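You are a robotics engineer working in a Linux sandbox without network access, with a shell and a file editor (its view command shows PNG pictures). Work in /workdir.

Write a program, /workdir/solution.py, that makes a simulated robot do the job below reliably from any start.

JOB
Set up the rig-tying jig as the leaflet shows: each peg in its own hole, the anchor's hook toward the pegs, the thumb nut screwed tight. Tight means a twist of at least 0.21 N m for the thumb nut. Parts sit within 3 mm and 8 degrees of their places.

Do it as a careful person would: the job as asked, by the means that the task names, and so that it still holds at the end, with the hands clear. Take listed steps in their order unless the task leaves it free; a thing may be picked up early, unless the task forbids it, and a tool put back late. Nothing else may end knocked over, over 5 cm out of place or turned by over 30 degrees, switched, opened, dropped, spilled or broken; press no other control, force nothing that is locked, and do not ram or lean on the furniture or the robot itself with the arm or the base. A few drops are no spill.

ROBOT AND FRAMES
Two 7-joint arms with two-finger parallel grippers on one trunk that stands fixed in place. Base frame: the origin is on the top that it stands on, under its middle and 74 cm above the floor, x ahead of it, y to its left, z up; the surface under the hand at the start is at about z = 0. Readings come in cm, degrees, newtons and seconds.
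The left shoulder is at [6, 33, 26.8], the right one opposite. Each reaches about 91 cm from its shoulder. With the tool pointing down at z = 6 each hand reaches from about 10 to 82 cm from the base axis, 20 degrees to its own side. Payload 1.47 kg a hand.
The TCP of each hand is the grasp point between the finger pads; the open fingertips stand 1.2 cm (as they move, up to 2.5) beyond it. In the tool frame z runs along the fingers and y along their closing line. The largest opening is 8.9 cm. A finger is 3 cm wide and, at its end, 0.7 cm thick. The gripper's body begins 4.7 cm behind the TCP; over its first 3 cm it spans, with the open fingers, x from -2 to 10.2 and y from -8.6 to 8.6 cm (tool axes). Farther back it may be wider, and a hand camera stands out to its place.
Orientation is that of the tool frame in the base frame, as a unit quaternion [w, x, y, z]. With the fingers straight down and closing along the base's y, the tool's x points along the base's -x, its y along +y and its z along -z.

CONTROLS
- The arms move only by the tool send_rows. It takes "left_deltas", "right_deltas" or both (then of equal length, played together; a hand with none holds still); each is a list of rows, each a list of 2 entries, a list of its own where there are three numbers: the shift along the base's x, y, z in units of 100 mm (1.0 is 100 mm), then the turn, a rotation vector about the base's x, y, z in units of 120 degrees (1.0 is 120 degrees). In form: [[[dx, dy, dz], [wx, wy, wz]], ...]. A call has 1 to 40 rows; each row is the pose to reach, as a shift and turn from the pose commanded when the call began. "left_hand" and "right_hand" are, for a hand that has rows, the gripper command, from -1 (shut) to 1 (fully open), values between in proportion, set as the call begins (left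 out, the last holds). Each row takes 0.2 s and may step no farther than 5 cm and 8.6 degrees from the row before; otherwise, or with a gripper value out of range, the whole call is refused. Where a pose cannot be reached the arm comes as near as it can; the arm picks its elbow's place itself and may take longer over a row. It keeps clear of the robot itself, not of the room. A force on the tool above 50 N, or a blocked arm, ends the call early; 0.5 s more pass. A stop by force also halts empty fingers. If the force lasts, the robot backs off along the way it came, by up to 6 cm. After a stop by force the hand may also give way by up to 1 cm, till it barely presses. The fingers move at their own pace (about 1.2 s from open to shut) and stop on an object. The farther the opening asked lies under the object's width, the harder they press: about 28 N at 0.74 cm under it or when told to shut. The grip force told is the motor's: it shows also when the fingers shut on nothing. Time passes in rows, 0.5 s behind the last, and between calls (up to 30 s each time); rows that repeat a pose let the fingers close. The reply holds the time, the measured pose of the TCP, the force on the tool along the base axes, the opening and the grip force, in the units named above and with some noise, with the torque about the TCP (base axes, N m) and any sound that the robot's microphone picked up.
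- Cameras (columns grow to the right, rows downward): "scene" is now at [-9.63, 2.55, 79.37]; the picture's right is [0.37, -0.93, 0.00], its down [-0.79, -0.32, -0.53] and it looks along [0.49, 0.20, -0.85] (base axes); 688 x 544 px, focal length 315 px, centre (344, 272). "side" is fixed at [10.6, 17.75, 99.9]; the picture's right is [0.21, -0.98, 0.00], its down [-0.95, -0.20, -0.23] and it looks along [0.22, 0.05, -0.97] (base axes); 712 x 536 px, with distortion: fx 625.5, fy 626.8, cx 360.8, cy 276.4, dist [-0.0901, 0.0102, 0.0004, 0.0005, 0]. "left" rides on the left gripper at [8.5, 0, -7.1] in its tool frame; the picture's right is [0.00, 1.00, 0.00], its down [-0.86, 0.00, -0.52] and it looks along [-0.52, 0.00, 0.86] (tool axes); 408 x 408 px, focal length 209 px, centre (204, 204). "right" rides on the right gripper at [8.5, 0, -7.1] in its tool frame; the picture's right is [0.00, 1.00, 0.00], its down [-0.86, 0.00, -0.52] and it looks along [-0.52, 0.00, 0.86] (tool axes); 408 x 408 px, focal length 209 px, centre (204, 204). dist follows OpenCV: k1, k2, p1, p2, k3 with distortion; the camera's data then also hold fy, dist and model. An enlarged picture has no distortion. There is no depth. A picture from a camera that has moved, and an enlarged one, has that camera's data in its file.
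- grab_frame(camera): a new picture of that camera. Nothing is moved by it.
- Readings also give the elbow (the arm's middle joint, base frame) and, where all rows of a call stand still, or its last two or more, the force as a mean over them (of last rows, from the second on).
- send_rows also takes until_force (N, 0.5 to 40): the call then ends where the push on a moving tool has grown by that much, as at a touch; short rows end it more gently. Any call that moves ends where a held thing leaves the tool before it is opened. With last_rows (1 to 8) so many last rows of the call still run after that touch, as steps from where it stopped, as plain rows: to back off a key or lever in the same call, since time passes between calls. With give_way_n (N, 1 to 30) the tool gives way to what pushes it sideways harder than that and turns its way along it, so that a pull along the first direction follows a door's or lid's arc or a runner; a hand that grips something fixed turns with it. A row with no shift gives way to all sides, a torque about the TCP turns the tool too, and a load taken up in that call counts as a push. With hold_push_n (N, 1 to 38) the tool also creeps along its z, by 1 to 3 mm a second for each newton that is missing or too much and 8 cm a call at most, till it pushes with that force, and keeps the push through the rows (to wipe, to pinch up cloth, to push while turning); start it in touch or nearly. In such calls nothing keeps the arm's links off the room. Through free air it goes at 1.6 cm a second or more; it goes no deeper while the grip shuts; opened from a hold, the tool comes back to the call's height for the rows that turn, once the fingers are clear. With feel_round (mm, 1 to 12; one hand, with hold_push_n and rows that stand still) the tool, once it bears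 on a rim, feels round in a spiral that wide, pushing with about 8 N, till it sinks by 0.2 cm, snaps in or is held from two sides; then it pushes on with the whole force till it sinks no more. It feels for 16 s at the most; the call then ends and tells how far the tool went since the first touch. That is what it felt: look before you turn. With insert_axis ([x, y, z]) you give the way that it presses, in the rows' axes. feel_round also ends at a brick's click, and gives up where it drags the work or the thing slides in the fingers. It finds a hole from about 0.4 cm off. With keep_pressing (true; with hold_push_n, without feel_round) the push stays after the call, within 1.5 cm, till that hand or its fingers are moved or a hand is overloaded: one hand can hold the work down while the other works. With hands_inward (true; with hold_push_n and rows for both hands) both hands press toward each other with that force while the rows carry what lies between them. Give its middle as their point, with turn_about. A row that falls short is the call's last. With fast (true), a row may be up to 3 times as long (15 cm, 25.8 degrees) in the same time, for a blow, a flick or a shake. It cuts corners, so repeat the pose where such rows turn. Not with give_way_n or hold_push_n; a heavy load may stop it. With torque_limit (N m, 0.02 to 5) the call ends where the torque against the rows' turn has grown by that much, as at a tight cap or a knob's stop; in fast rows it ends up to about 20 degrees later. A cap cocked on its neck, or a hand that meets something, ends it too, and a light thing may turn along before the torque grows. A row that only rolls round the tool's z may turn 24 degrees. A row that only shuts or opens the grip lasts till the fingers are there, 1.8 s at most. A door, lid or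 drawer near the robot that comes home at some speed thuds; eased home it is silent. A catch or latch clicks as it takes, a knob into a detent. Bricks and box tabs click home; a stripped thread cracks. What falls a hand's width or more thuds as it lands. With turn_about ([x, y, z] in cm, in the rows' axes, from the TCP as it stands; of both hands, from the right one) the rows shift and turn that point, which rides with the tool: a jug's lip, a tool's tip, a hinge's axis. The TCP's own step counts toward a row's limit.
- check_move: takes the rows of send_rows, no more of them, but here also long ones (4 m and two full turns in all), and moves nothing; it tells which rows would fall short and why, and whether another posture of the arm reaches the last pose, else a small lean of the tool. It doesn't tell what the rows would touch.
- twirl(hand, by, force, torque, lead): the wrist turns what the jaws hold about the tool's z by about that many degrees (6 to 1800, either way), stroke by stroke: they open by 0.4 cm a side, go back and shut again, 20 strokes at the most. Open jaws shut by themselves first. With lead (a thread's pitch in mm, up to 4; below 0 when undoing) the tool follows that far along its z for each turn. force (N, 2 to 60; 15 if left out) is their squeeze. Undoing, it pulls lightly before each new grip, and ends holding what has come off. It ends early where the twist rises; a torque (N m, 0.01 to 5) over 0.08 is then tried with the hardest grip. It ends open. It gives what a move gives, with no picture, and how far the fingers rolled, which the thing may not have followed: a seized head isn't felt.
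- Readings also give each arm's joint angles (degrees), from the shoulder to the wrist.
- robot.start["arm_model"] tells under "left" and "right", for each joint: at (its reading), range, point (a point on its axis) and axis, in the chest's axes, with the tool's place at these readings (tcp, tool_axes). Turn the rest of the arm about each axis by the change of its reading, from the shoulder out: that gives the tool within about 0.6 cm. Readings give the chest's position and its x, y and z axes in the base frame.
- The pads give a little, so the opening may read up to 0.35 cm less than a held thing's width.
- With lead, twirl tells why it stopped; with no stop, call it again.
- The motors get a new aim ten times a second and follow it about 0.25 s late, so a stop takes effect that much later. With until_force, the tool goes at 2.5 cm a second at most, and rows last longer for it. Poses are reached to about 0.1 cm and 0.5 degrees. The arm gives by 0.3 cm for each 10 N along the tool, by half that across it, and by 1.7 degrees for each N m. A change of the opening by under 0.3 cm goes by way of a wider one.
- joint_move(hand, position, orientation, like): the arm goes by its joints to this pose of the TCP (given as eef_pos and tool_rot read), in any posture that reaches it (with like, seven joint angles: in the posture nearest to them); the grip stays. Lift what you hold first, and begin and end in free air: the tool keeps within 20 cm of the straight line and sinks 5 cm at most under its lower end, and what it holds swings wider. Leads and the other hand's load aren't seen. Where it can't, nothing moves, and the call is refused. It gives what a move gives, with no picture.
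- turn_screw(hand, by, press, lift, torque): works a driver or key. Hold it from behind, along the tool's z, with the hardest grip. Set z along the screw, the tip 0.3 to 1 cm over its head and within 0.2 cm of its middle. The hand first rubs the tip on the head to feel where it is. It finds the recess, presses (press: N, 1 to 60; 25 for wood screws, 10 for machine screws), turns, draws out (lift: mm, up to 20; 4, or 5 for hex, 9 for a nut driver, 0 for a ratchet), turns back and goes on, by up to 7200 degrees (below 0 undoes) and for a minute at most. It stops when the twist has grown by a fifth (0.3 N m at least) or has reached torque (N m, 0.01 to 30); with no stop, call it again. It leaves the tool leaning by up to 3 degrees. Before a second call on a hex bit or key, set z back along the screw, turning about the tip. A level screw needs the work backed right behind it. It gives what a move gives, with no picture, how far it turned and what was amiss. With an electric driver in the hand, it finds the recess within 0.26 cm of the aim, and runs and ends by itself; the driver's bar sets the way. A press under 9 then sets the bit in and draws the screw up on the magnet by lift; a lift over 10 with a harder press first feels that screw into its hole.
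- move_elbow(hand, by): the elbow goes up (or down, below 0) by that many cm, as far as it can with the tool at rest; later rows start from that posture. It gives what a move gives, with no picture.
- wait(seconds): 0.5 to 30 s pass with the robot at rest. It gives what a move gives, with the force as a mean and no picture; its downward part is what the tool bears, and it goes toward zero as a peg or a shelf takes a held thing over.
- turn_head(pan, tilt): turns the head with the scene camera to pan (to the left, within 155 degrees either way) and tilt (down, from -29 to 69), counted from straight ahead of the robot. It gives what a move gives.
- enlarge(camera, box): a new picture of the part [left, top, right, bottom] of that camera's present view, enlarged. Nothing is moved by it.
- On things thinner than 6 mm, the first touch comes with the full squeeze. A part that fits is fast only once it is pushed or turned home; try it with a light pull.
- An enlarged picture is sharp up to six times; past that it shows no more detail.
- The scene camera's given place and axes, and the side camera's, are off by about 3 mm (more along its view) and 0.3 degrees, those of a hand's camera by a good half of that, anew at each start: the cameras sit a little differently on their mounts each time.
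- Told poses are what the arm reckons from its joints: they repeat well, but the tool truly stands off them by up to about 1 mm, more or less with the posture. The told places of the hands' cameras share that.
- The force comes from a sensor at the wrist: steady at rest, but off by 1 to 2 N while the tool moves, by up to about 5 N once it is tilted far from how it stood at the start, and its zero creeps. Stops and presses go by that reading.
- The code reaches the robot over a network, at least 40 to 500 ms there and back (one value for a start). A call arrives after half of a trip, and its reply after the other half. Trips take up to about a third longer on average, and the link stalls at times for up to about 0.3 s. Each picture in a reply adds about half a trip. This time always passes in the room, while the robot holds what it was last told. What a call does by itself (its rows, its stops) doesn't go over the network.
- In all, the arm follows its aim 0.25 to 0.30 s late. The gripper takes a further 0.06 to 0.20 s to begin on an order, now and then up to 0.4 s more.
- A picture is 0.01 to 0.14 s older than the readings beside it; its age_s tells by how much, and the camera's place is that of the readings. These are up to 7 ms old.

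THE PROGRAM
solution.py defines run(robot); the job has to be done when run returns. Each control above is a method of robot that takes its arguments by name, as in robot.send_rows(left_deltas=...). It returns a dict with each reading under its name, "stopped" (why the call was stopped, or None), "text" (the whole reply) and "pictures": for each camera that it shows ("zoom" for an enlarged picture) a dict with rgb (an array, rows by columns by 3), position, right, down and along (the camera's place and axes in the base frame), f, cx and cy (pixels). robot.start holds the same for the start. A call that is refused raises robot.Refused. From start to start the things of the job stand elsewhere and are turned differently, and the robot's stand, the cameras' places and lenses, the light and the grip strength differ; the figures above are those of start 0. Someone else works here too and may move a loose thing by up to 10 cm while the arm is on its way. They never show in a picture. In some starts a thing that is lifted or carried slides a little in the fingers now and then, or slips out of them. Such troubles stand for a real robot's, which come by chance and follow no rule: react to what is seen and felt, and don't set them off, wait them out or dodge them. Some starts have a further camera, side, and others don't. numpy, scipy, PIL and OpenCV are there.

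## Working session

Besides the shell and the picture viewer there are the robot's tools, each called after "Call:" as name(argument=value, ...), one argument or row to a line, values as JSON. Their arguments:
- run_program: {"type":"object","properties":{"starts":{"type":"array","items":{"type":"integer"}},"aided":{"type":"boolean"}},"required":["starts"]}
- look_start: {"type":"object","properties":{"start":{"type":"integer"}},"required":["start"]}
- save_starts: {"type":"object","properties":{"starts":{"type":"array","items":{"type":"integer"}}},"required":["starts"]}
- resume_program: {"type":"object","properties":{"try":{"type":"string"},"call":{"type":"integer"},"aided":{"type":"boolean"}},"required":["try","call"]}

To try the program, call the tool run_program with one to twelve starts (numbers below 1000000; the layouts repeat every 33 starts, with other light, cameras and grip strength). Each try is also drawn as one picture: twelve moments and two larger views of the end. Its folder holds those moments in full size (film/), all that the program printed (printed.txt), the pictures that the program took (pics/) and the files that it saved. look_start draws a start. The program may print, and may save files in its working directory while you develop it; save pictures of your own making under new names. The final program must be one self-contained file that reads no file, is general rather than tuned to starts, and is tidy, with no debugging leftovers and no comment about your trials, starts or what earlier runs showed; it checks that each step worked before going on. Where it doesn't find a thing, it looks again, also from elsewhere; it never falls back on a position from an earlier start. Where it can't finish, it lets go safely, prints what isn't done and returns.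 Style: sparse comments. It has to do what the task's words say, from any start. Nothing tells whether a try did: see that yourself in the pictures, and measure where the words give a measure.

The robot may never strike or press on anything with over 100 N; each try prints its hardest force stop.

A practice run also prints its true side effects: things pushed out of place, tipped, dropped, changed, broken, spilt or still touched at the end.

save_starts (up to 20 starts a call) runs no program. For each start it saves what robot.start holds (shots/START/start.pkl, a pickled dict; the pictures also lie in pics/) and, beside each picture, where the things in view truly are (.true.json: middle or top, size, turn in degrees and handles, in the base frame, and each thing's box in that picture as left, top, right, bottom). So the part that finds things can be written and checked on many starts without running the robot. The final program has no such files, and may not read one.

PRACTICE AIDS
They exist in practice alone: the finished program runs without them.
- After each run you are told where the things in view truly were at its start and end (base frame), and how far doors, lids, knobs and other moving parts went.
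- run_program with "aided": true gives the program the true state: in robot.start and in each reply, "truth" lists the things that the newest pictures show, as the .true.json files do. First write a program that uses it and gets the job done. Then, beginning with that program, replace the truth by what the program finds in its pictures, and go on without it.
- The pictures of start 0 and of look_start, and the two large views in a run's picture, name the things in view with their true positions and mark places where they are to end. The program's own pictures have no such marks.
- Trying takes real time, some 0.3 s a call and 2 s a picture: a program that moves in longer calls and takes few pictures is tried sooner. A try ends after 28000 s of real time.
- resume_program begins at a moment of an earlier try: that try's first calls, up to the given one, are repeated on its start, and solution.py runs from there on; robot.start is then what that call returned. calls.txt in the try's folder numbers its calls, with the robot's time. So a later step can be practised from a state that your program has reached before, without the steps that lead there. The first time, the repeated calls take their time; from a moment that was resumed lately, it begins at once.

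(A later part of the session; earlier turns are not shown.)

Call:
run_program(
  starts=[20,21,22,23,24,25,26,27,28,29,30,31],
)

```text
start 20: the program ran to its end; ended at 4808 s after 2023 calls; force stops 0; side effects: none; picture: runs/038_start20/film.png
truly, at the start (base frame, cm): red peg middle [28.5, 22.6, 2.8], turned 62.0 degrees; blue peg middle [34.0, 18.5, 3.5], turned -2.0 degrees; yellow peg middle [37.3, 5.6, 3.5], turned 160.0 degrees; blue peg middle [44.1, 7.6, 3.5], turned -153.0 degrees; red peg middle [39.4, 14.4, 3.5], turned -3.0 degrees; hook anchor middle [8.9, 6.7, 1.0], turned 128.0 degrees; line guide middle [45.8, 11.8, 3.8], turned -171.0 degrees; felt pad middle [19.7, -20.5, 2.3], turned -90.0 degrees; leader spool middle [37.9, -25.4, 2.3], turned 5.0 degrees; brake disc middle [37.2, -4.0, 2.2], turned -90.0 degrees; thumb nut middle [13.2, -23.3, 1.0], turned 75.0 degrees; jig leaflet middle [57.7, 3.0, 13.3], turned -90.0 degrees; green peg middle [24.7, 32.0, 3.6], turned -90.0 degrees; jig base middle [25.2, 3.0, 4.2], turned -90.0 degrees; jig kit board middle [30.2, 3.0, 1.3], turned -90.0 degrees; yellow reel cloth middle [57.4, 33.4, 1.4], its own corners [[49.8, 42.9, 0.1], [48.9, 26.5, 0.1], [63.3, 25.3, 0.1], [64.6, 43.9, 0.1]], 37% lying open
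truly, at the end (base frame, cm): red peg middle [28.5, 22.6, 2.8], turned 61.0 degrees; blue peg middle [22.4, 11.4, 4.2], turned 9.0 degrees; yellow peg middle [28.0, 4.2, 4.2], turned -64.0 degrees; blue peg middle [22.4, 0.6, 4.2], turned -137.0 degrees; red peg middle [28.0, 15.0, 4.2], turned 70.0 degrees; hook anchor middle [25.2, 18.1, 4.1], turned -89.0 degrees; line guide middle [25.2, -6.6, 4.5], turned 90.0 degrees; felt pad middle [19.7, -20.5, 2.3], turned -90.0 degrees; leader spool middle [37.9, -25.4, 2.3], turned 5.0 degrees; brake disc middle [37.2, -4.0, 2.2], turned -90.0 degrees; thumb nut middle [13.2, -23.3, 1.0], turned 75.0 degrees; red boot sock middle [12.7, 54.4, 0.5], its own corners (two of the hem, then the upper outer ends) [[30.8, 50.0, 0.8], [13.4, 62.8, 0.3], [-6.6, 52.8, 0.3], [-3.0, 46.5, 1.2]], the middle of its top edge [15.5, 53.3, 0.6], 100% lying open; red boot sock middle [12.7, 48.1, 0.3], its own corners (two of the hem, then the upper outer ends) [[30.8, 43.7, 0.6], [13.3, 56.5, 0.1], [-6.7, 46.6, 0.2], [-3.0, 40.0, 0.6]], the middle of its top edge [15.5, 46.9, 0.2], 100% lying open
Trying again: a part slipped out of the fingers.
Trying again: the red peg is not where it was.
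Trying again: the red peg is not where it was.
Trying again: the red peg is not where it was.
Trying again: the red peg is not where it was.
Trying again: the red peg was not found.
Trying again: the red peg is not where it was.
Trying again: the red peg is not where it was.
Trying again: the red peg was not found.
Trying again: the red peg is not where it was.
Trying again: the red peg is not where it was.
Trying again: the red peg was not found.
Trying again: the red peg is not where it was.
Trying again: the red peg is not where it was.
Trying again: the red peg is not where it was.
Trying again: the red peg is not where it was.
Trying again: the red peg is not where it was.
Trying again: the red peg is not where it was.
Trying again: the red peg was not found.
Trying again: the red peg is not where it was.
Trying again: the red peg was not found.
Trying again: the red peg is not where it was.
Stopped because the red peg could not be fitted. Not done: red peg, felt pad, spool, brake disc, thumb nut.

start 21: the program ran to its end; ended at 921 s after 365 calls; force stops 0; side effects: none; picture: runs/038_start21/film.png
truly, at the start (base frame, cm): red peg middle [19.3, 2.2, 3.5], turned -57.0 degrees; blue peg middle [42.6, 21.0, 3.5], turned 57.0 degrees; yellow peg middle [38.7, 8.2, 3.5], turned 145.0 degrees; blue peg middle [43.3, 5.4, 3.5], turned -175.0 degrees; red peg middle [49.9, 23.7, 3.5], turned 39.0 degrees; hook anchor middle [17.6, 11.0, 2.2], turned 152.0 degrees; line guide middle [50.4, 5.6, 3.8], turned 28.0 degrees; felt pad middle [24.7, -20.5, 2.3], turned -90.0 degrees; leader spool middle [47.0, -19.3, 2.3], turned 52.0 degrees; brake disc middle [42.2, -4.0, 2.2], turned -90.0 degrees; thumb nut middle [14.7, -1.7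, 0.8], turned -139.0 degrees; green peg middle [29.7, 32.0, 3.6], turned -90.0 degrees; jig kit board middle [35.2, 3.0, 1.3], turned -90.0 degrees; jig leaflet middle [62.7, 3.0, 13.3], turned -90.0 degrees; jig base middle [30.2, 3.0, 4.2], turned -90.0 degrees; yellow reel cloth middle [62.4, 33.5, 1.4], its own corners [[54.8, 42.9, 0.1], [53.9, 26.5, 0.1], [68.3, 25.3, 0.1], [69.6, 43.9, 0.1]], 37% lying open
truly, at the end (base frame, cm): red peg middle [33.0, 15.0, 4.2], turned -102.0 degrees; blue peg middle [27.4, 0.6, 4.2], turned 26.0 degrees; yellow peg middle [32.9, 4.2, 4.2], turned 159.0 degrees; blue peg middle [27.4, 11.5, 4.2], turned -160.0 degrees; red peg middle [33.0, -3.0, 4.2], turned 37.0 degrees; hook anchor middle [30.2, 18.2, 4.1], turned -91.0 degrees; line guide middle [30.2, -6.6, 4.5], turned 90.0 degrees; felt pad middle [30.2, -11.6, 3.3], turned -32.0 degrees; leader spool middle [30.2, -11.6, 4.6], turned 112.0 degrees; brake disc middle [30.1, -11.6, 5.8], turned -104.0 degrees; thumb nut middle [30.1, -11.6, 6.7], turned -151.0 degrees; red boot sock middle [17.7, 54.4, 0.5], its own corners (two of the hem, then the upper outer ends) [[35.7, 50.1, 0.8], [18.3, 62.8, 0.3], [-1.6, 52.8, 0.3], [2.0, 46.5, 1.2]], the middle of its top edge [20.5, 53.3, 0.6], 100% lying open; red boot sock middle [17.7, 48.1, 0.3], its own corners (two of the hem, then the upper outer ends) [[35.8, 43.8, 0.6], [18.3, 56.5, 0.1], [-1.8, 46.6, 0.2], [2.0, 40.0, 0.6]], the middle of its top edge [20.5, 47.0, 0.2], 100% lying open
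The jig is set up.

start 22: the program ran to its end; ended at 893 s after 372 calls; force stops 0; side effects: none; picture: runs/038_start22/film.png
truly, at the start (base frame, cm): red peg middle [39.6, 40.4, 2.3], turned 161.0 degrees; blue peg middle [44.5, 30.3, 3.5], turned -21.0 degrees; yellow peg middle [42.4, 22.7, 3.5], turned 137.0 degrees; blue peg middle [49.6, 9.6, 3.5], turned -144.0 degrees; red peg middle [26.5, 36.4, 3.5], turned 50.0 degrees; hook anchor middle [22.9, 40.9, 1.7], turned -102.0 degrees; line guide middle [16.9, -8.0, 2.6], turned 170.0 degrees; felt pad middle [24.7, -20.5, 2.3], turned -90.0 degrees; leader spool middle [40.0, -28.6, 2.3], turned 80.0 degrees; brake disc middle [42.2, -4.0, 2.2], turned -90.0 degrees; thumb nut middle [33.3, -25.5, 2.0], turned 105.0 degrees; jig base middle [30.2, 3.0, 4.2], turned -90.0 degrees; green peg middle [29.7, 32.0, 3.6], turned -90.0 degrees; jig kit board middle [35.2, 3.0, 1.3], turned -90.0 degrees; jig leaflet middle [62.7, 3.0, 13.3], turned -90.0 degrees; yellow reel cloth middle [62.4, 33.5, 1.4], its own corners [[54.8, 42.9, 0.1], [53.9, 26.5, 0.1], [68.3, 25.3, 0.1], [69.6, 43.9, 0.1]], 37% lying open
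truly, at the end (base frame, cm): red peg middle [32.9, -2.9, 4.2], turned 112.0 degrees; blue peg middle [27.4, 0.6, 4.2], turned -52.0 degrees; yellow peg middle [33.0, 4.2, 4.2], turned 178.0 degrees; blue peg middle [27.4, 11.4, 4.2], turned 172.0 degrees; red peg middle [33.0, 15.0, 4.2], turned 150.0 degrees; hook anchor middle [30.2, 18.2, 4.1], turned -90.0 degrees; line guide middle [30.2, -6.5, 4.5], turned -90.0 degrees; felt pad middle [30.1, -11.6, 3.3], turned -31.0 degrees; leader spool middle [30.1, -11.5, 4.6], turned 79.0 degrees; brake disc middle [30.1, -11.6, 5.8], turned -116.0 degrees; thumb nut middle [30.1, -11.5, 6.7], turned 96.0 degrees; red boot sock middle [17.7, 54.4, 0.5], its own corners (two of the hem, then the upper outer ends) [[35.7, 50.1, 0.8], [18.3, 62.8, 0.3], [-1.6, 52.8, 0.3], [2.0, 46.5, 1.2]], the middle of its top edge [20.5, 53.3, 0.6], 100% lying open; red boot sock middle [17.7, 48.1, 0.3], its own corners (two of the hem, then the upper outer ends) [[35.8, 43.8, 0.6], [18.3, 56.5, 0.1], [-1.8, 46.6, 0.2], [2.0, 40.0, 0.6]], the middle of its top edge [20.5, 47.0, 0.2], 100% lying open
The jig is set up.

start 23: the program ran to its end; ended at 941 s after 404 calls; force stops 0; side effects: none; picture: runs/038_start23/film.png
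truly, at the start (base frame, cm): red peg middle [38.6, 36.0, 3.5], turned -117.0 degrees; blue peg middle [43.6, 23.7, 3.5], turned 29.0 degrees; yellow peg middle [14.5, 3.9, 2.3], turned -11.0 degrees; blue peg middle [18.4, 9.3, 2.3], turned -54.0 degrees; red peg middle [22.0, 4.3, 3.5], turned -113.0 degrees; hook anchor middle [14.6, 25.8, 1.0], turned -115.0 degrees; line guide middle [47.9, 23.8, 3.8], turned 151.0 degrees; felt pad middle [24.7, -20.5, 2.3], turned -90.0 degrees; leader spool middle [35.7, -25.3, 2.3], turned -95.0 degrees; brake disc middle [42.2, -4.0, 2.2], turned -90.0 degrees; thumb nut middle [22.2, -29.1, 2.0], turned -154.0 degrees; green peg middle [29.7, 32.0, 3.6], turned -90.0 degrees; jig base middle [30.2, 3.0, 4.2], turned -90.0 degrees; jig kit board middle [35.2, 3.0, 1.3], turned -90.0 degrees; jig leaflet middle [62.7, 3.0, 13.3], turned -90.0 degrees; yellow reel cloth middle [62.4, 33.5, 1.4], its own corners [[54.8, 42.9, 0.1], [53.9, 26.5, 0.1], [68.3, 25.3, 0.1], [69.6, 43.9, 0.1]], 37% lying open
truly, at the end (base frame, cm): red peg middle [32.9, -3.0, 4.2], turned -105.0 degrees; blue peg middle [27.4, 0.5, 4.2], turned -16.0 degrees; yellow peg middle [33.0, 4.2, 4.2], turned 5.0 degrees; blue peg middle [27.4, 11.4, 4.2], turned -23.0 degrees; red peg middle [33.0, 15.0, 4.2], turned -69.0 degrees; hook anchor middle [30.2, 18.2, 4.1], turned -90.0 degrees; line guide middle [30.1, -6.7, 4.5], turned 90.0 degrees; felt pad middle [30.2, -11.6, 3.3], turned -59.0 degrees; leader spool middle [30.2, -11.6, 4.6], turned -20.0 degrees; brake disc middle [30.1, -11.6, 5.8], turned -150.0 degrees; thumb nut middle [30.2, -11.6, 6.7], turned -164.0 degrees; red boot sock middle [17.7, 54.4, 0.5], its own corners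 (two of the hem, then the upper outer ends) [[35.7, 50.1, 0.8], [18.3, 62.8, 0.3], [-1.6, 52.8, 0.3], [2.0, 46.5, 1.2]], the middle of its top edge [20.5, 53.3, 0.6], 100% lying open; red boot sock middle [17.7, 48.1, 0.3], its own corners (two of the hem, then the upper outer ends) [[35.8, 43.8, 0.6], [18.3, 56.5, 0.1], [-1.8, 46.6, 0.2], [2.0, 40.0, 0.6]], the middle of its top edge [20.5, 47.0, 0.2], 100% lying open
Trying again: the anchor is not where it was.
The jig is set up.

start 24: the program ran to its end; ended at 917 s after 401 calls; force stops 0; side effects: none; picture: runs/038_start24/film.png
truly, at the start (base frame, cm): red peg middle [17.7, 55.6, 2.3], turned 51.0 degrees; blue peg middle [50.4, 22.5, 3.5], turned 98.0 degrees; yellow peg middle [20.5, 31.2, 3.5], turned 31.0 degrees; blue peg middle [39.5, 59.6, 2.3], turned -154.0 degrees; red peg middle [45.9, 51.1, 3.5], turned 12.0 degrees; hook anchor middle [21.3, 45.4, 3.4], turned 27.0 degrees; line guide middle [49.1, 2.4, 3.8], turned 60.0 degrees; felt pad middle [24.7, -0.5, 2.3], turned -90.0 degrees; leader spool middle [16.7, 10.5, 1.7], turned -79.0 degrees; brake disc middle [42.2, 16.0, 2.2], turned -90.0 degrees; thumb nut middle [48.7, 15.5, 2.0], turned -86.0 degrees; red boot sock middle [17.7, 74.4, 0.5], its own corners (two of the hem, then the upper outer ends) [[35.8, 70.0, 0.8], [18.4, 82.8, 0.3], [-1.6, 72.8, 0.3], [2.0, 66.5, 1.2]], the middle of its top edge [20.5, 73.3, 0.6], 100% lying open; red boot sock middle [17.7, 68.1, 0.3], its own corners (two of the hem, then the upper outer ends) [[35.8, 63.7, 0.6], [18.3, 76.5, 0.1], [-1.7, 66.6, 0.2], [2.0, 60.0, 0.6]], the middle of its top edge [20.5, 66.9, 0.2], 100% lying open; green peg middle [29.7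, 52.0, 3.6], turned -90.0 degrees; jig leaflet middle [62.7, 23.0, 13.3], turned -90.0 degrees; jig base middle [30.2, 23.0, 4.2], turned -90.0 degrees
truly, at the end (base frame, cm): red peg middle [33.0, 17.0, 4.2], turned 34.0 degrees; blue peg middle [27.4, 31.4, 4.2], turned 135.0 degrees; yellow peg middle [33.0, 24.2, 4.2], turned 40.0 degrees; blue peg middle [27.4, 20.6, 4.2], turned 9.0 degrees; red peg middle [33.0, 35.0, 4.2], turned -36.0 degrees; hook anchor middle [30.2, 38.1, 4.1], turned -90.0 degrees; line guide middle [30.2, 13.4, 4.5], turned 90.0 degrees; felt pad middle [30.1, 8.4, 3.3], turned 0.0 degrees; leader spool middle [30.1, 8.4, 4.6], turned -139.0 degrees; brake disc middle [30.2, 8.3, 5.8], turned -66.0 degrees; thumb nut middle [30.2, 8.4, 6.7], turned -99.0 degrees; red boot sock middle [17.7, 74.4, 0.5], its own corners (two of the hem, then the upper outer ends) [[35.8, 70.0, 0.8], [18.4, 82.8, 0.3], [-1.6, 72.8, 0.3], [2.0, 66.5, 1.2]], the middle of its top edge [20.5, 73.3, 0.6], 100% lying open; red boot sock middle [17.7, 68.1, 0.3], its own corners (two of the hem, then the upper outer ends) [[35.8, 63.7, 0.6], [18.3, 76.5, 0.1], [-1.7, 66.6, 0.2], [2.0, 60.0, 0.6]], the middle of its top edge [20.5, 66.9, 0.2], 100% lying open; green peg middle [29.7, 52.0, 3.6], turned -90.0 degrees
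The jig is set up.

start 25: the program ran to its end; ended at 943 s after 397 calls; force stops 0; side effects: none; picture: runs/038_start25/film.png
truly, at the start (base frame, cm): red peg middle [39.1, 32.6, 3.5], turned -174.0 degrees; blue peg middle [22.3, 39.3, 0.7], turned -5.0 degrees; yellow peg middle [13.1, 16.8, 2.3], turned -174.0 degrees; blue peg middle [24.4, 23.8, 3.5], turned 169.0 degrees; red peg middle [10.2, 3.6, 2.3], turned 140.0 degrees; hook anchor middle [41.6, 15.4, 3.4], turned 85.0 degrees; line guide middle [37.1, 0.2, 3.8], turned -15.0 degrees; felt pad middle [19.7, -20.5, 2.3], turned -90.0 degrees; leader spool middle [11.3, -22.4, 1.1], turned -14.0 degrees; brake disc middle [37.2, -4.0, 2.2], turned -90.0 degrees; thumb nut middle [42.4, -3.1, 2.0], turned 35.0 degrees; jig leaflet middle [57.7, 3.0, 13.3], turned -90.0 degrees; green peg middle [24.7, 32.0, 3.6], turned -90.0 degrees; jig base middle [25.2, 3.0, 4.2], turned -90.0 degrees; jig kit board middle [30.2, 3.0, 1.3], turned -90.0 degrees; yellow reel cloth middle [57.4, 33.5, 1.4], its own corners [[49.8, 42.9, 0.1], [48.9, 26.5, 0.1], [63.3, 25.3, 0.1], [64.6, 43.9, 0.1]], 37% lying open
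truly, at the end (base frame, cm): red peg middle [27.9, 15.0, 4.2], turned 154.0 degrees; blue peg middle [22.4, 0.6, 4.2], turned 74.0 degrees; yellow peg middle [27.9, 4.2, 4.2], turned 111.0 degrees; blue peg middle [22.4, 11.4, 4.2], turned -166.0 degrees; red peg middle [27.9, -3.0, 4.2], turned -158.0 degrees; hook anchor middle [25.1, 18.2, 4.1], turned -90.0 degrees; line guide middle [25.1, -6.6, 4.5], turned -90.0 degrees; felt pad middle [25.1, -11.6, 3.3], turned -46.0 degrees; leader spool middle [25.2, -11.6, 4.6], turned 126.0 degrees; brake disc middle [25.2, -11.6, 5.8], turned -118.0 degrees; thumb nut middle [25.2, -11.6, 6.7], turned -8.0 degrees; red boot sock middle [12.7, 54.4, 0.5], its own corners (two of the hem, then the upper outer ends) [[30.7, 50.1, 0.7], [13.3, 62.8, 0.3], [-6.6, 52.8, 0.3], [-3.0, 46.5, 1.2]], the middle of its top edge [15.5, 53.3, 0.6], 100% lying open; red boot sock middle [12.7, 48.1, 0.3], its own corners (two of the hem, then the upper outer ends) [[30.8, 43.8, 0.6], [13.3, 56.5, 0.1], [-6.8, 46.6, 0.2], [-3.0, 40.0, 0.6]], the middle of its top edge [15.5, 47.0, 0.2], 100% lying open
The jig is set up.

start 26: the program ran to its end; ended at 1105 s after 478 calls; force stops 0; side effects: none; picture: runs/038_start26/film.png
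truly, at the start (base frame, cm): red peg middle [41.2, 35.8, 3.5], turned -75.0 degrees; blue peg middle [16.5, 26.2, 2.3], turned -51.0 degrees; yellow peg middle [21.3, 28.4, 3.5], turned -22.0 degrees; blue peg middle [21.8, 19.4, 3.5], turned -17.0 degrees; red peg middle [42.2, 42.7, 2.3], turned 163.0 degrees; hook anchor middle [46.5, 35.1, 3.4], turned 115.0 degrees; line guide middle [17.6, 2.3, 2.6], turned -53.0 degrees; felt pad middle [24.7, -15.5, 2.3], turned -90.0 degrees; leader spool middle [37.7, -17.7, 2.3], turned -131.0 degrees; brake disc middle [42.2, 1.0, 2.2], turned -90.0 degrees; thumb nut middle [48.5, 7.1, 2.0], turned -60.0 degrees; jig leaflet middle [62.5, 6.7, 13.3], turned -90.0 degrees; jig kit board middle [35.2, 8.0, 1.3], turned -90.0 degrees; jig base middle [30.2, 8.0, 4.2], turned -90.0 degrees; green peg middle [29.7, 37.0, 3.6], turned -90.0 degrees; green bait towel middle [51.9, 58.0, 1.6], its own corners [[40.9, 49.4, 1.2], [62.0, 50.2, 0.3], [59.9, 68.2, 0.6], [43.4, 64.9, 3.9]], 37% lying open
truly, at the end (base frame, cm): red peg middle [32.9, 19.9, 4.2], turned 12.0 degrees; blue peg middle [27.3, 5.6, 4.2], turned 1.0 degrees; yellow peg middle [33.0, 9.2, 4.2], turned -38.0 degrees; blue peg middle [27.4, 16.4, 4.2], turned -65.0 degrees; red peg middle [32.9, 2.0, 4.2], turned 33.0 degrees; hook anchor middle [30.1, 23.1, 4.1], turned -90.0 degrees; line guide middle [30.1, -1.6, 4.5], turned -90.0 degrees; felt pad middle [30.2, -6.6, 3.3], turned -89.0 degrees; leader spool middle [30.2, -6.7, 4.6], turned -147.0 degrees; brake disc middle [30.2, -6.7, 5.8], turned -104.0 degrees; thumb nut middle [30.2, -6.6, 6.7], turned -112.0 degrees; red boot sock middle [17.7, 59.4, 0.5], its own corners (two of the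 hem, then the upper outer ends) [[35.8, 55.0, 0.8], [18.4, 67.8, 0.3], [-1.6, 57.8, 0.3], [2.0, 51.5, 1.2]], the middle of its top edge [20.5, 58.3, 0.6], 100% lying open; red boot sock middle [17.7, 53.1, 0.3], its own corners (two of the hem, then the upper outer ends) [[35.8, 48.7, 0.6], [18.3, 61.5, 0.1], [-1.7, 51.6, 0.2], [2.0, 45.0, 0.6]], the middle of its top edge [20.5, 51.9, 0.2], 100% lying open
Trying again: a part slipped out of the fingers.
Trying again: the red peg slipped out of the fingers.
The jig is set up.

start 27: the program ran to its end; ended at 1140 s after 440 calls; force stops 0; side effects: none; picture: runs/038_start27/film.png
truly, at the start (base frame, cm): red peg middle [21.3, 18.7, 3.5], turned -6.0 degrees; blue peg middle [48.5, -2.6, 3.5], turned 172.0 degrees; yellow peg middle [46.1, 17.0, 3.5], turned -8.0 degrees; blue peg middle [50.0, 18.6, 3.5], turned -120.0 degrees; red peg middle [24.1, 32.0, 3.6], turned 51.0 degrees; hook anchor middle [35.8, 37.1, 3.4], turned 155.0 degrees; line guide middle [19.4, 32.4, 3.8], turned -103.0 degrees; felt pad middle [24.7, -20.5, 2.3], turned -90.0 degrees; leader spool middle [42.6, -24.2, 2.3], turned 56.0 degrees; brake disc middle [42.2, -4.0, 2.2], turned -90.0 degrees; thumb nut middle [18.2, 3.9, 1.0], turned 137.0 degrees; green peg middle [29.7, 32.0, 3.6], turned -90.0 degrees; green bait towel middle [51.9, 53.0, 1.6], its own corners [[40.9, 44.4, 1.2], [62.0, 45.2, 0.3], [59.9, 63.2, 0.6], [43.4, 59.9, 3.9]], 37% lying open; jig leaflet middle [62.7, 3.0, 13.3], turned -90.0 degrees; yellow reel cloth middle [62.4, 33.4, 1.4], its own corners [[54.8, 42.9, 0.1], [53.9, 26.5, 0.1], [68.3, 25.3, 0.1], [69.6, 43.9, 0.1]], 37% lying open; jig kit board middle [35.2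, 3.0, 1.3], turned -90.0 degrees
truly, at the end (base frame, cm): red peg middle [33.0, 15.0, 4.2], turned -117.0 degrees; blue peg middle [27.3, 0.6, 4.2], turned -172.0 degrees; yellow peg middle [33.0, 4.3, 4.2], turned -26.0 degrees; blue peg middle [27.4, 11.5, 4.2], turned -135.0 degrees; red peg middle [33.0, -3.0, 4.2], turned 120.0 degrees; hook anchor middle [30.2, 18.2, 4.1], turned -89.0 degrees; line guide middle [30.2, -6.6, 4.5], turned -90.0 degrees; felt pad middle [30.1, -11.6, 3.3], turned -71.0 degrees; leader spool middle [30.2, -11.7, 4.6], turned 57.0 degrees; brake disc middle [30.1, -11.5, 5.8], turned -116.0 degrees; thumb nut middle [30.1, -11.6, 6.7], turned 156.0 degrees; red boot sock middle [17.7, 54.4, 0.5], its own corners (two of the hem, then the upper outer ends) [[35.8, 50.0, 0.8], [18.4, 62.8, 0.3], [-1.6, 52.8, 0.3], [2.0, 46.5, 1.2]], the middle of its top edge [20.5, 53.3, 0.6], 100% lying open; red boot sock middle [17.7, 48.1, 0.3], its own corners (two of the hem, then the upper outer ends) [[35.8, 43.7, 0.6], [18.3, 56.5, 0.1], [-1.7, 46.6, 0.2], [2.0, 40.0, 0.6]], the middle of its top edge [20.5, 46.9, 0.2], 100% lying open
The jig is set up.

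start 28: the program ran to its end; ended at 1346 s after 528 calls; force stops 0; side effects: none; picture: runs/038_start28/film.png
truly, at the start (base frame, cm): red peg middle [42.1, 25.3, 3.5], turned -117.0 degrees; blue peg middle [20.8, 13.0, 3.5], turned 82.0 degrees; yellow peg middle [16.8, 25.0, 2.3], turned -18.0 degrees; blue peg middle [24.5, 38.1, 0.7], turned -111.0 degrees; red peg middle [42.9, 28.9, 3.5], turned 81.0 degrees; hook anchor middle [18.4, -4.8, 2.2], turned 6.0 degrees; line guide middle [16.6, 21.5, 2.6], turned 154.0 degrees; felt pad middle [24.7, -20.5, 2.3], turned -90.0 degrees; leader spool middle [17.8, -26.3, 1.9], turned 175.0 degrees; brake disc middle [42.2, -4.0, 2.2], turned -90.0 degrees; thumb nut middle [48.6, -18.7, 2.0], turned 124.0 degrees; green peg middle [29.7, 32.0, 3.6], turned -90.0 degrees; jig leaflet middle [62.6, 1.3, 13.3], turned -90.0 degrees; jig base middle [30.2, 3.0, 4.2], turned -90.0 degrees; jig kit board middle [35.2, 3.0, 1.3], turned -90.0 degrees; red boot sock middle [17.7, 48.1, 0.3], its own corners (two of the hem, then the upper outer ends) [[35.8, 43.8, 0.6], [18.3, 56.5, 0.1], [-1.8, 46.6, 0.2], [2.0, 40.0, 0.6]], the middle of its top edge [20.5, 47.0, 0.2], 100% lying open
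truly, at the end (base frame, cm): red peg middle [33.0, 15.0, 4.2], turned -60.0 degrees; blue peg middle [27.4, 11.5, 4.2], turned 78.0 degrees; yellow peg middle [33.0, 4.3, 4.2], turned 9.0 degrees; blue peg middle [27.4, 0.7, 4.2], turned -123.0 degrees; red peg middle [33.0, -3.0, 4.2], turned -12.0 degrees; hook anchor middle [30.2, 18.2, 4.1], turned -91.0 degrees; line guide middle [30.2, -6.6, 4.5], turned 90.0 degrees; felt pad middle [30.2, -11.5, 3.3], turned -75.0 degrees; leader spool middle [30.2, -11.6, 4.6], turned 47.0 degrees; brake disc middle [30.1, -11.6, 5.8], turned 112.0 degrees; thumb nut middle [30.1, -11.5, 6.7], turned 47.0 degrees; red boot sock middle [17.7, 54.4, 0.4], its own corners (two of the hem, then the upper outer ends) [[35.8, 50.0, 0.6], [18.3, 62.8, 0.3], [-1.6, 52.8, 0.3], [2.0, 46.5, 1.2]], the middle of its top edge [20.5, 53.3, 0.6], 100% lying open; red boot sock middle [17.7, 48.1, 0.3], its own corners (two of the hem, then the upper outer ends) [[35.8, 43.8, 0.6], [18.3, 56.5, 0.1], [-1.8, 46.6, 0.2], [2.0, 40.0, 0.6]], the middle of its top edge [20.5, 47.0, 0.2], 100% lying open
Trying again: a part slipped out of the fingers.
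Trying again: the blue peg is not where it was.
Trying again: the blue peg is not where it was.
The jig is set up.

start 29: the program ran to its end; ended at 897 s after 404 calls; force stops 0; side effects: none; picture: runs/038_start29/film.png
truly, at the start (base frame, cm): red peg middle [14.7, 53.3, 2.3], turned 165.0 degrees; blue peg middle [50.1, 19.0, 3.5], turned 161.0 degrees; yellow peg middle [40.3, 25.5, 3.5], turned -161.0 degrees; blue peg middle [27.6, 56.7, 3.5], turned 125.0 degrees; red peg middle [47.4, 47.2, 3.5], turned 84.0 degrees; hook anchor middle [45.9, 37.3, 3.4], turned 155.0 degrees; line guide middle [42.2, 51.2, 3.8], turned -52.0 degrees; felt pad middle [24.7, -0.5, 2.3], turned -90.0 degrees; leader spool middle [29.8, -7.9, 2.3], turned 95.0 degrees; brake disc middle [42.2, 16.0, 2.2], turned -90.0 degrees; thumb nut middle [14.8, 22.0, 0.8], turned -171.0 degrees; jig leaflet middle [63.0, 20.9, 13.3], turned -90.0 degrees; green peg middle [29.7, 52.0, 3.6], turned -90.0 degrees; jig base middle [30.2, 23.0, 4.2], turned -90.0 degrees; jig kit board middle [35.2, 23.0, 1.3], turned -90.0 degrees; yellow reel cloth middle [62.4, 53.4, 1.4], its own corners [[54.8, 62.9, 0.1], [53.9, 46.5, 0.1], [68.3, 45.3, 0.1], [69.6, 63.9, 0.1]], 37% lying open
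truly, at the end (base frame, cm): red peg middle [33.0, 16.9, 4.2], turned 67.0 degrees; blue peg middle [27.4, 31.4, 4.2], turned -171.0 degrees; yellow peg middle [33.0, 24.2, 4.2], turned -149.0 degrees; blue peg middle [27.4, 20.5, 4.2], turned -68.0 degrees; red peg middle [33.0, 35.0, 4.2], turned 67.0 degrees; hook anchor middle [30.2, 38.1, 4.1], turned -90.0 degrees; line guide middle [30.2, 13.4, 4.5], turned -90.0 degrees; felt pad middle [30.1, 8.4, 3.3], turned -47.0 degrees; leader spool middle [30.1, 8.3, 4.6], turned 48.0 degrees; brake disc middle [30.2, 8.4, 5.8], turned -99.0 degrees; thumb nut middle [30.1, 8.4, 6.7], turned 117.0 degrees; red boot sock middle [17.7, 74.4, 0.5], its own corners (two of the hem, then the upper outer ends) [[35.8, 70.0, 0.8], [18.4, 82.8, 0.3], [-1.6, 72.8, 0.3], [2.0, 66.5, 1.2]], the middle of its top edge [20.5, 73.3, 0.6], 100% lying open; red boot sock middle [17.7, 68.1, 0.3], its own corners (two of the hem, then the upper outer ends) [[35.8, 63.7, 0.6], [18.3, 76.5, 0.1], [-1.7, 66.6, 0.2], [2.0, 60.0, 0.6]], the middle of its top edge [20.5, 66.9, 0.2], 100% lying open; green peg middle [29.7, 52.0, 3.6], turned -90.0 degrees
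The jig is set up.

start 30: the program ran to its end; ended at 835 s after 396 calls; force stops 0; side effects: none; picture: runs/038_start30/film.png
truly, at the start (base frame, cm): red peg middle [38.8, 21.2, 3.5], turned -178.0 degrees; blue peg middle [49.3, 26.4, 3.5], turned 69.0 degrees; yellow peg middle [17.6, 10.7, 2.3], turned 113.0 degrees; blue peg middle [38.2, 15.2, 3.5], turned 51.0 degrees; red peg middle [17.8, 47.8, 2.3], turned 92.0 degrees; hook anchor middle [44.8, 33.9, 3.4], turned 95.0 degrees; line guide middle [50.5, 2.5, 3.8], turned 177.0 degrees; felt pad middle [24.7, -10.5, 2.3], turned -90.0 degrees; leader spool middle [27.6, -17.5, 2.3], turned 66.0 degrees; brake disc middle [42.2, 6.0, 2.2], turned -90.0 degrees; thumb nut middle [44.4, -8.3, 2.0], turned -113.0 degrees; green peg middle [29.7, 42.0, 3.6], turned -90.0 degrees; jig base middle [30.2, 13.0, 4.2], turned -90.0 degrees; jig kit board middle [35.2, 13.0, 1.3], turned -90.0 degrees; jig leaflet middle [62.7, 13.0, 13.3], turned -90.0 degrees; yellow reel cloth middle [62.4, 43.4, 1.4], its own corners [[54.8, 52.9, 0.1], [53.9, 36.5, 0.1], [68.3, 35.3, 0.1], [69.6, 53.9, 0.1]], 37% lying open
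truly, at the end (base frame, cm): red peg middle [33.0, 25.0, 4.2], turned -163.0 degrees; blue peg middle [27.5, 10.7, 4.2], turned -155.0 degrees; yellow peg middle [33.0, 14.3, 4.2], turned 99.0 degrees; blue peg middle [27.5, 21.5, 4.2], turned 99.0 degrees; red peg middle [33.1, 7.1, 4.2], turned -43.0 degrees; hook anchor middle [30.2, 28.2, 4.1], turned -90.0 degrees; line guide middle [30.2, 3.5, 4.5], turned -90.0 degrees; felt pad middle [30.3, -1.6, 3.3], turned -75.0 degrees; leader spool middle [30.3, -1.6, 4.6], turned 110.0 degrees; brake disc middle [30.3, -1.6, 5.8], turned 151.0 degrees; thumb nut middle [30.3, -1.6, 6.7], turned -153.0 degrees; red boot sock middle [17.7, 64.4, 0.5], its own corners (two of the hem, then the upper outer ends) [[35.8, 60.0, 0.8], [18.4, 72.8, 0.3], [-1.6, 62.8, 0.3], [2.0, 56.5, 1.2]], the middle of its top edge [20.5, 63.3, 0.6], 100% lying open; red boot sock middle [17.7, 58.1, 0.3], its own corners (two of the hem, then the upper outer ends) [[35.8, 53.7, 0.6], [18.3, 66.5, 0.1], [-1.7, 56.6, 0.2], [2.0, 50.0, 0.6]], the middle of its top edge [20.5, 56.9, 0.2], 100% lying open
The jig is set up.

start 31: the program ran to its end; ended at 1073 s after 554 calls; force stops 0; side effects: none; picture: runs/038_start31/film.png
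truly, at the start (base frame, cm): red peg middle [24.5, 23.3, 3.5], turned -58.0 degrees; blue peg middle [23.0, 39.3, 0.7], turned -167.0 degrees; yellow peg middle [16.9, 2.4, 2.3], turned -68.0 degrees; blue peg middle [31.6, 36.9, 3.5], turned -18.0 degrees; red peg middle [48.8, 26.3, 3.5], turned -36.0 degrees; hook anchor middle [20.6, 32.0, 3.4], turned 134.0 degrees; line guide middle [19.8, 15.8, 3.8], turned -39.0 degrees; felt pad middle [24.7, -20.5, 2.3], turned -90.0 degrees; leader spool middle [23.6, -28.9, 2.3], turned 42.0 degrees; brake disc middle [42.2, -4.0, 2.2], turned -90.0 degrees; thumb nut middle [18.2, -5.6, 1.0], turned 90.0 degrees; jig leaflet middle [62.7, 3.0, 13.3], turned -90.0 degrees; green peg middle [29.7, 32.0, 3.6], turned -90.0 degrees; jig kit board middle [35.2, 3.0, 1.3], turned -90.0 degrees; jig base middle [30.2, 3.0, 4.2], turned -90.0 degrees; yellow reel cloth middle [62.4, 33.5, 1.4], its own corners [[54.8, 42.9, 0.1], [53.9, 26.5, 0.1], [68.3, 25.3, 0.1], [69.6, 43.9, 0.1]], 37% lying open
truly, at the end (base frame, cm): red peg middle [32.9, 15.1, 4.2], turned -32.0 degrees; blue peg middle [27.3, 0.7, 4.2], turned 17.0 degrees; yellow peg middle [32.9, 4.3, 4.2], turned -58.0 degrees; blue peg middle [27.3, 11.5, 4.2], turned 82.0 degrees; red peg middle [32.9, -3.0, 4.2], turned -54.0 degrees; hook anchor middle [30.2, 18.2, 4.1], turned -90.0 degrees; line guide middle [30.1, -6.6, 4.5], turned -90.0 degrees; felt pad middle [30.2, -11.5, 3.3], turned -60.0 degrees; leader spool middle [30.1, -11.6, 4.6], turned 54.0 degrees; brake disc middle [30.2, -11.5, 5.8], turned -101.0 degrees; thumb nut middle [30.1, -11.5, 6.7], turned 109.0 degrees; red boot sock middle [17.7, 54.4, 0.5], its own corners (two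 of the hem, then the upper outer ends) [[35.7, 50.1, 0.7], [18.3, 62.8, 0.3], [-1.6, 52.8, 0.3], [2.0, 46.5, 1.2]], the middle of its top edge [20.5, 53.3, 0.6], 100% lying open; red boot sock middle [17.7, 48.1, 0.3], its own corners (two of the hem, then the upper outer ends) [[35.8, 43.8, 0.6], [18.3, 56.5, 0.1], [-1.8, 46.6, 0.2], [2.0, 40.0, 0.6]], the middle of its top edge [20.5, 47.0, 0.2], 100% lying open
Trying again: a part slipped out of the fingers.
Trying again: the thumb nut is not where it was.
Trying again: the thumb nut is not where it was.
Trying again: the thumb nut was not found.
Trying again: the thumb nut is not where it was.
The jig is set up.
```

```bash
cd /workdir && md5sum solution.py final_v1.py && ls runs/038_start20 && ls runs/038_start20/pics | wc -l && cat runs/038_start20/printed.txt | head -60
```

```text
9aa5bc66bd72360644c6f2d2618ee290  solution.py
9aa5bc66bd72360644c6f2d2618ee290  final_v1.py
calls.txt
film
film.png
pics
printed.txt
solution.py
1494
Trying again: a part slipped out of the fingers.
Trying again: the red peg is not where it was.
Trying again: the red peg is not where it was.
Trying again: the red peg is not where it was.
Trying again: the red peg is not where it was.
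Trying again: the red peg was not found.
Trying again: the red peg is not where it was.
Trying again: the red peg is not where it was.
Trying again: the red peg was not found.
Trying again: the red peg is not where it was.
Trying again: the red peg is not where it was.
Trying again: the red peg was not found.
Trying again: the red peg is not where it was.
Trying again: the red peg is not where it was.
Trying again: the red peg is not where it was.
Trying again: the red peg is not where it was.
Trying again: the red peg is not where it was.
Trying again: the red peg is not where it was.
Trying again: the red peg was not found.
Trying again: the red peg is not where it was.
Trying again: the red peg was not found.
Trying again: the red peg is not where it was.
Stopped because the red peg could not be fitted. Not done: red peg, felt pad, spool, brake disc, thumb nut.
```

View /workdir/runs/038_start20/film.png

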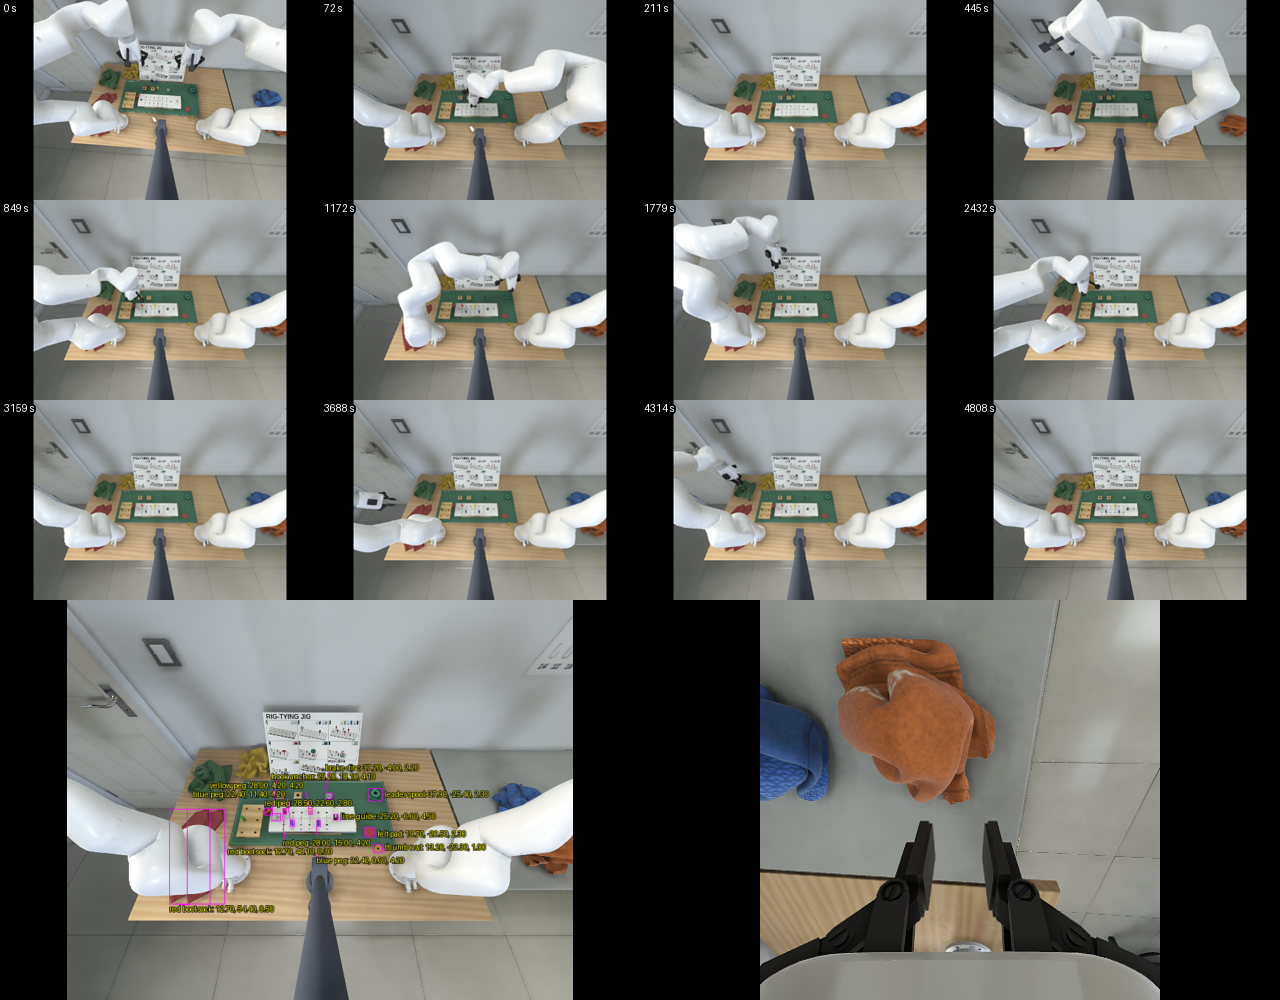

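```bash
cd /workdir && sed -n 1,400p runs/038_start20/calls.txt | cut -c1-170 | grep -n -i -E "grab|enlarge|stopp|left the" | head -100; ls runs/038_start20/pics | head -20
```

```text
10:10 20.6 s grab_frame
11:11 23.0 s enlarge
15:15 33.0 s enlarge
19:19 40.5 s enlarge
23:23 48.0 s enlarge
30:30 66.2 s enlarge
34:34 73.9 s enlarge
38:38 81.5 s enlarge
42:42 91.3 s enlarge
43:43 91.9 s enlarge
44:44 92.4 s enlarge
45:45 92.9 s enlarge
46:46 93.3 s enlarge
47:47 93.9 s enlarge
48:48 94.3 s enlarge
53:53 122.1 s enlarge
57:57 137.2 s enlarge
62:62 150.1 s enlarge
71:71 175.0 s enlarge
76:76 187.4 s enlarge
77:77 187.8 s enlarge
78:78 188.3 s enlarge
79:79 188.8 s enlarge
80:80 189.3 s enlarge
81:81 200.6 s enlarge
82:82 201.1 s enlarge
83:83 201.7 s enlarge
84:84 202.2 s enlarge
85:85 211.2 s enlarge
86:86 211.7 s enlarge
87:87 212.1 s enlarge
88:88 214.9 s enlarge
89:89 215.4 s enlarge
94:94 238.1 s enlarge
98:98 252.3 s enlarge
102:102 277.8 s enlarge
106:106 290.5 s enlarge
110:110 302.0 s enlarge
115:115 331.1 s enlarge
122:122 345.0 s enlarge
124:124 347.9 s enlarge
126:126 351.4 s enlarge
143:143 393.1 s enlarge
149:149 405.2 s enlarge
152:152 409.8 s enlarge
156:156 424.1 s enlarge
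163:163 438.5 s enlarge
165:165 441.1 s enlarge
169:169 447.8 s enlarge
172:172 454.1 s enlarge
173:173 456.6 s enlarge
178:178 470.8 s enlarge
179:179 471.5 s enlarge
183:183 478.0 s enlarge
186:186 481.8 s enlarge
191:191 491.9 s enlarge
193:193 494.4 s enlarge
195:195 498.1 s enlarge
198:198 502.2 s enlarge
199:199 502.9 s enlarge
204:204 513.4 s enlarge
205:205 514.0 s enlarge
208:208 520.9 s enlarge
209:209 521.8 s enlarge
212:212 530.9 s enlarge
217:217 540.5 s enlarge
219:219 543.1 s enlarge
221:221 545.9 s enlarge
224:224 550.0 s enlarge
225:225 550.7 s enlarge
230:230 562.2 s enlarge
231:231 562.9 s enlarge
234:234 567.8 s enlarge
239:239 577.5 s enlarge
241:241 580.1 s enlarge
243:243 582.6 s enlarge
246:246 586.8 s enlarge
247:247 587.3 s enlarge
251:251 596.8 s enlarge
252:252 597.5 s enlarge
255:255 603.5 s enlarge
260:260 613.3 s enlarge
262:262 615.9 s enlarge
264:264 622.4 s enlarge
267:267 626.4 s enlarge
268:268 627.0 s enlarge
275:275 640.5 s enlarge
276:276 641.2 s enlarge
279:279 647.0 s enlarge
284:284 656.7 s enlarge
286:286 659.3 s enlarge
288:288 662.3 s enlarge
291:291 666.5 s enlarge
292:292 667.0 s enlarge
297:297 677.5 s enlarge
298:298 678.2 s enlarge
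301:301 684.8 s enlarge
302:302 685.3 s enlarge
303:303 685.8 s enlarge
304:304 686.4 s enlarge
000_left.json
000_left.png
000_right.json
000_right.png
000_scene.json
000_scene.png
000_side.json
000_side.png
013_scene.json
013_scene.png
014_zoom.json
014_zoom.png
020_zoom.json
020_zoom.png
025_zoom.json
025_zoom.png
030_zoom.json
030_zoom.png
040_zoom.json
040_zoom.png
```

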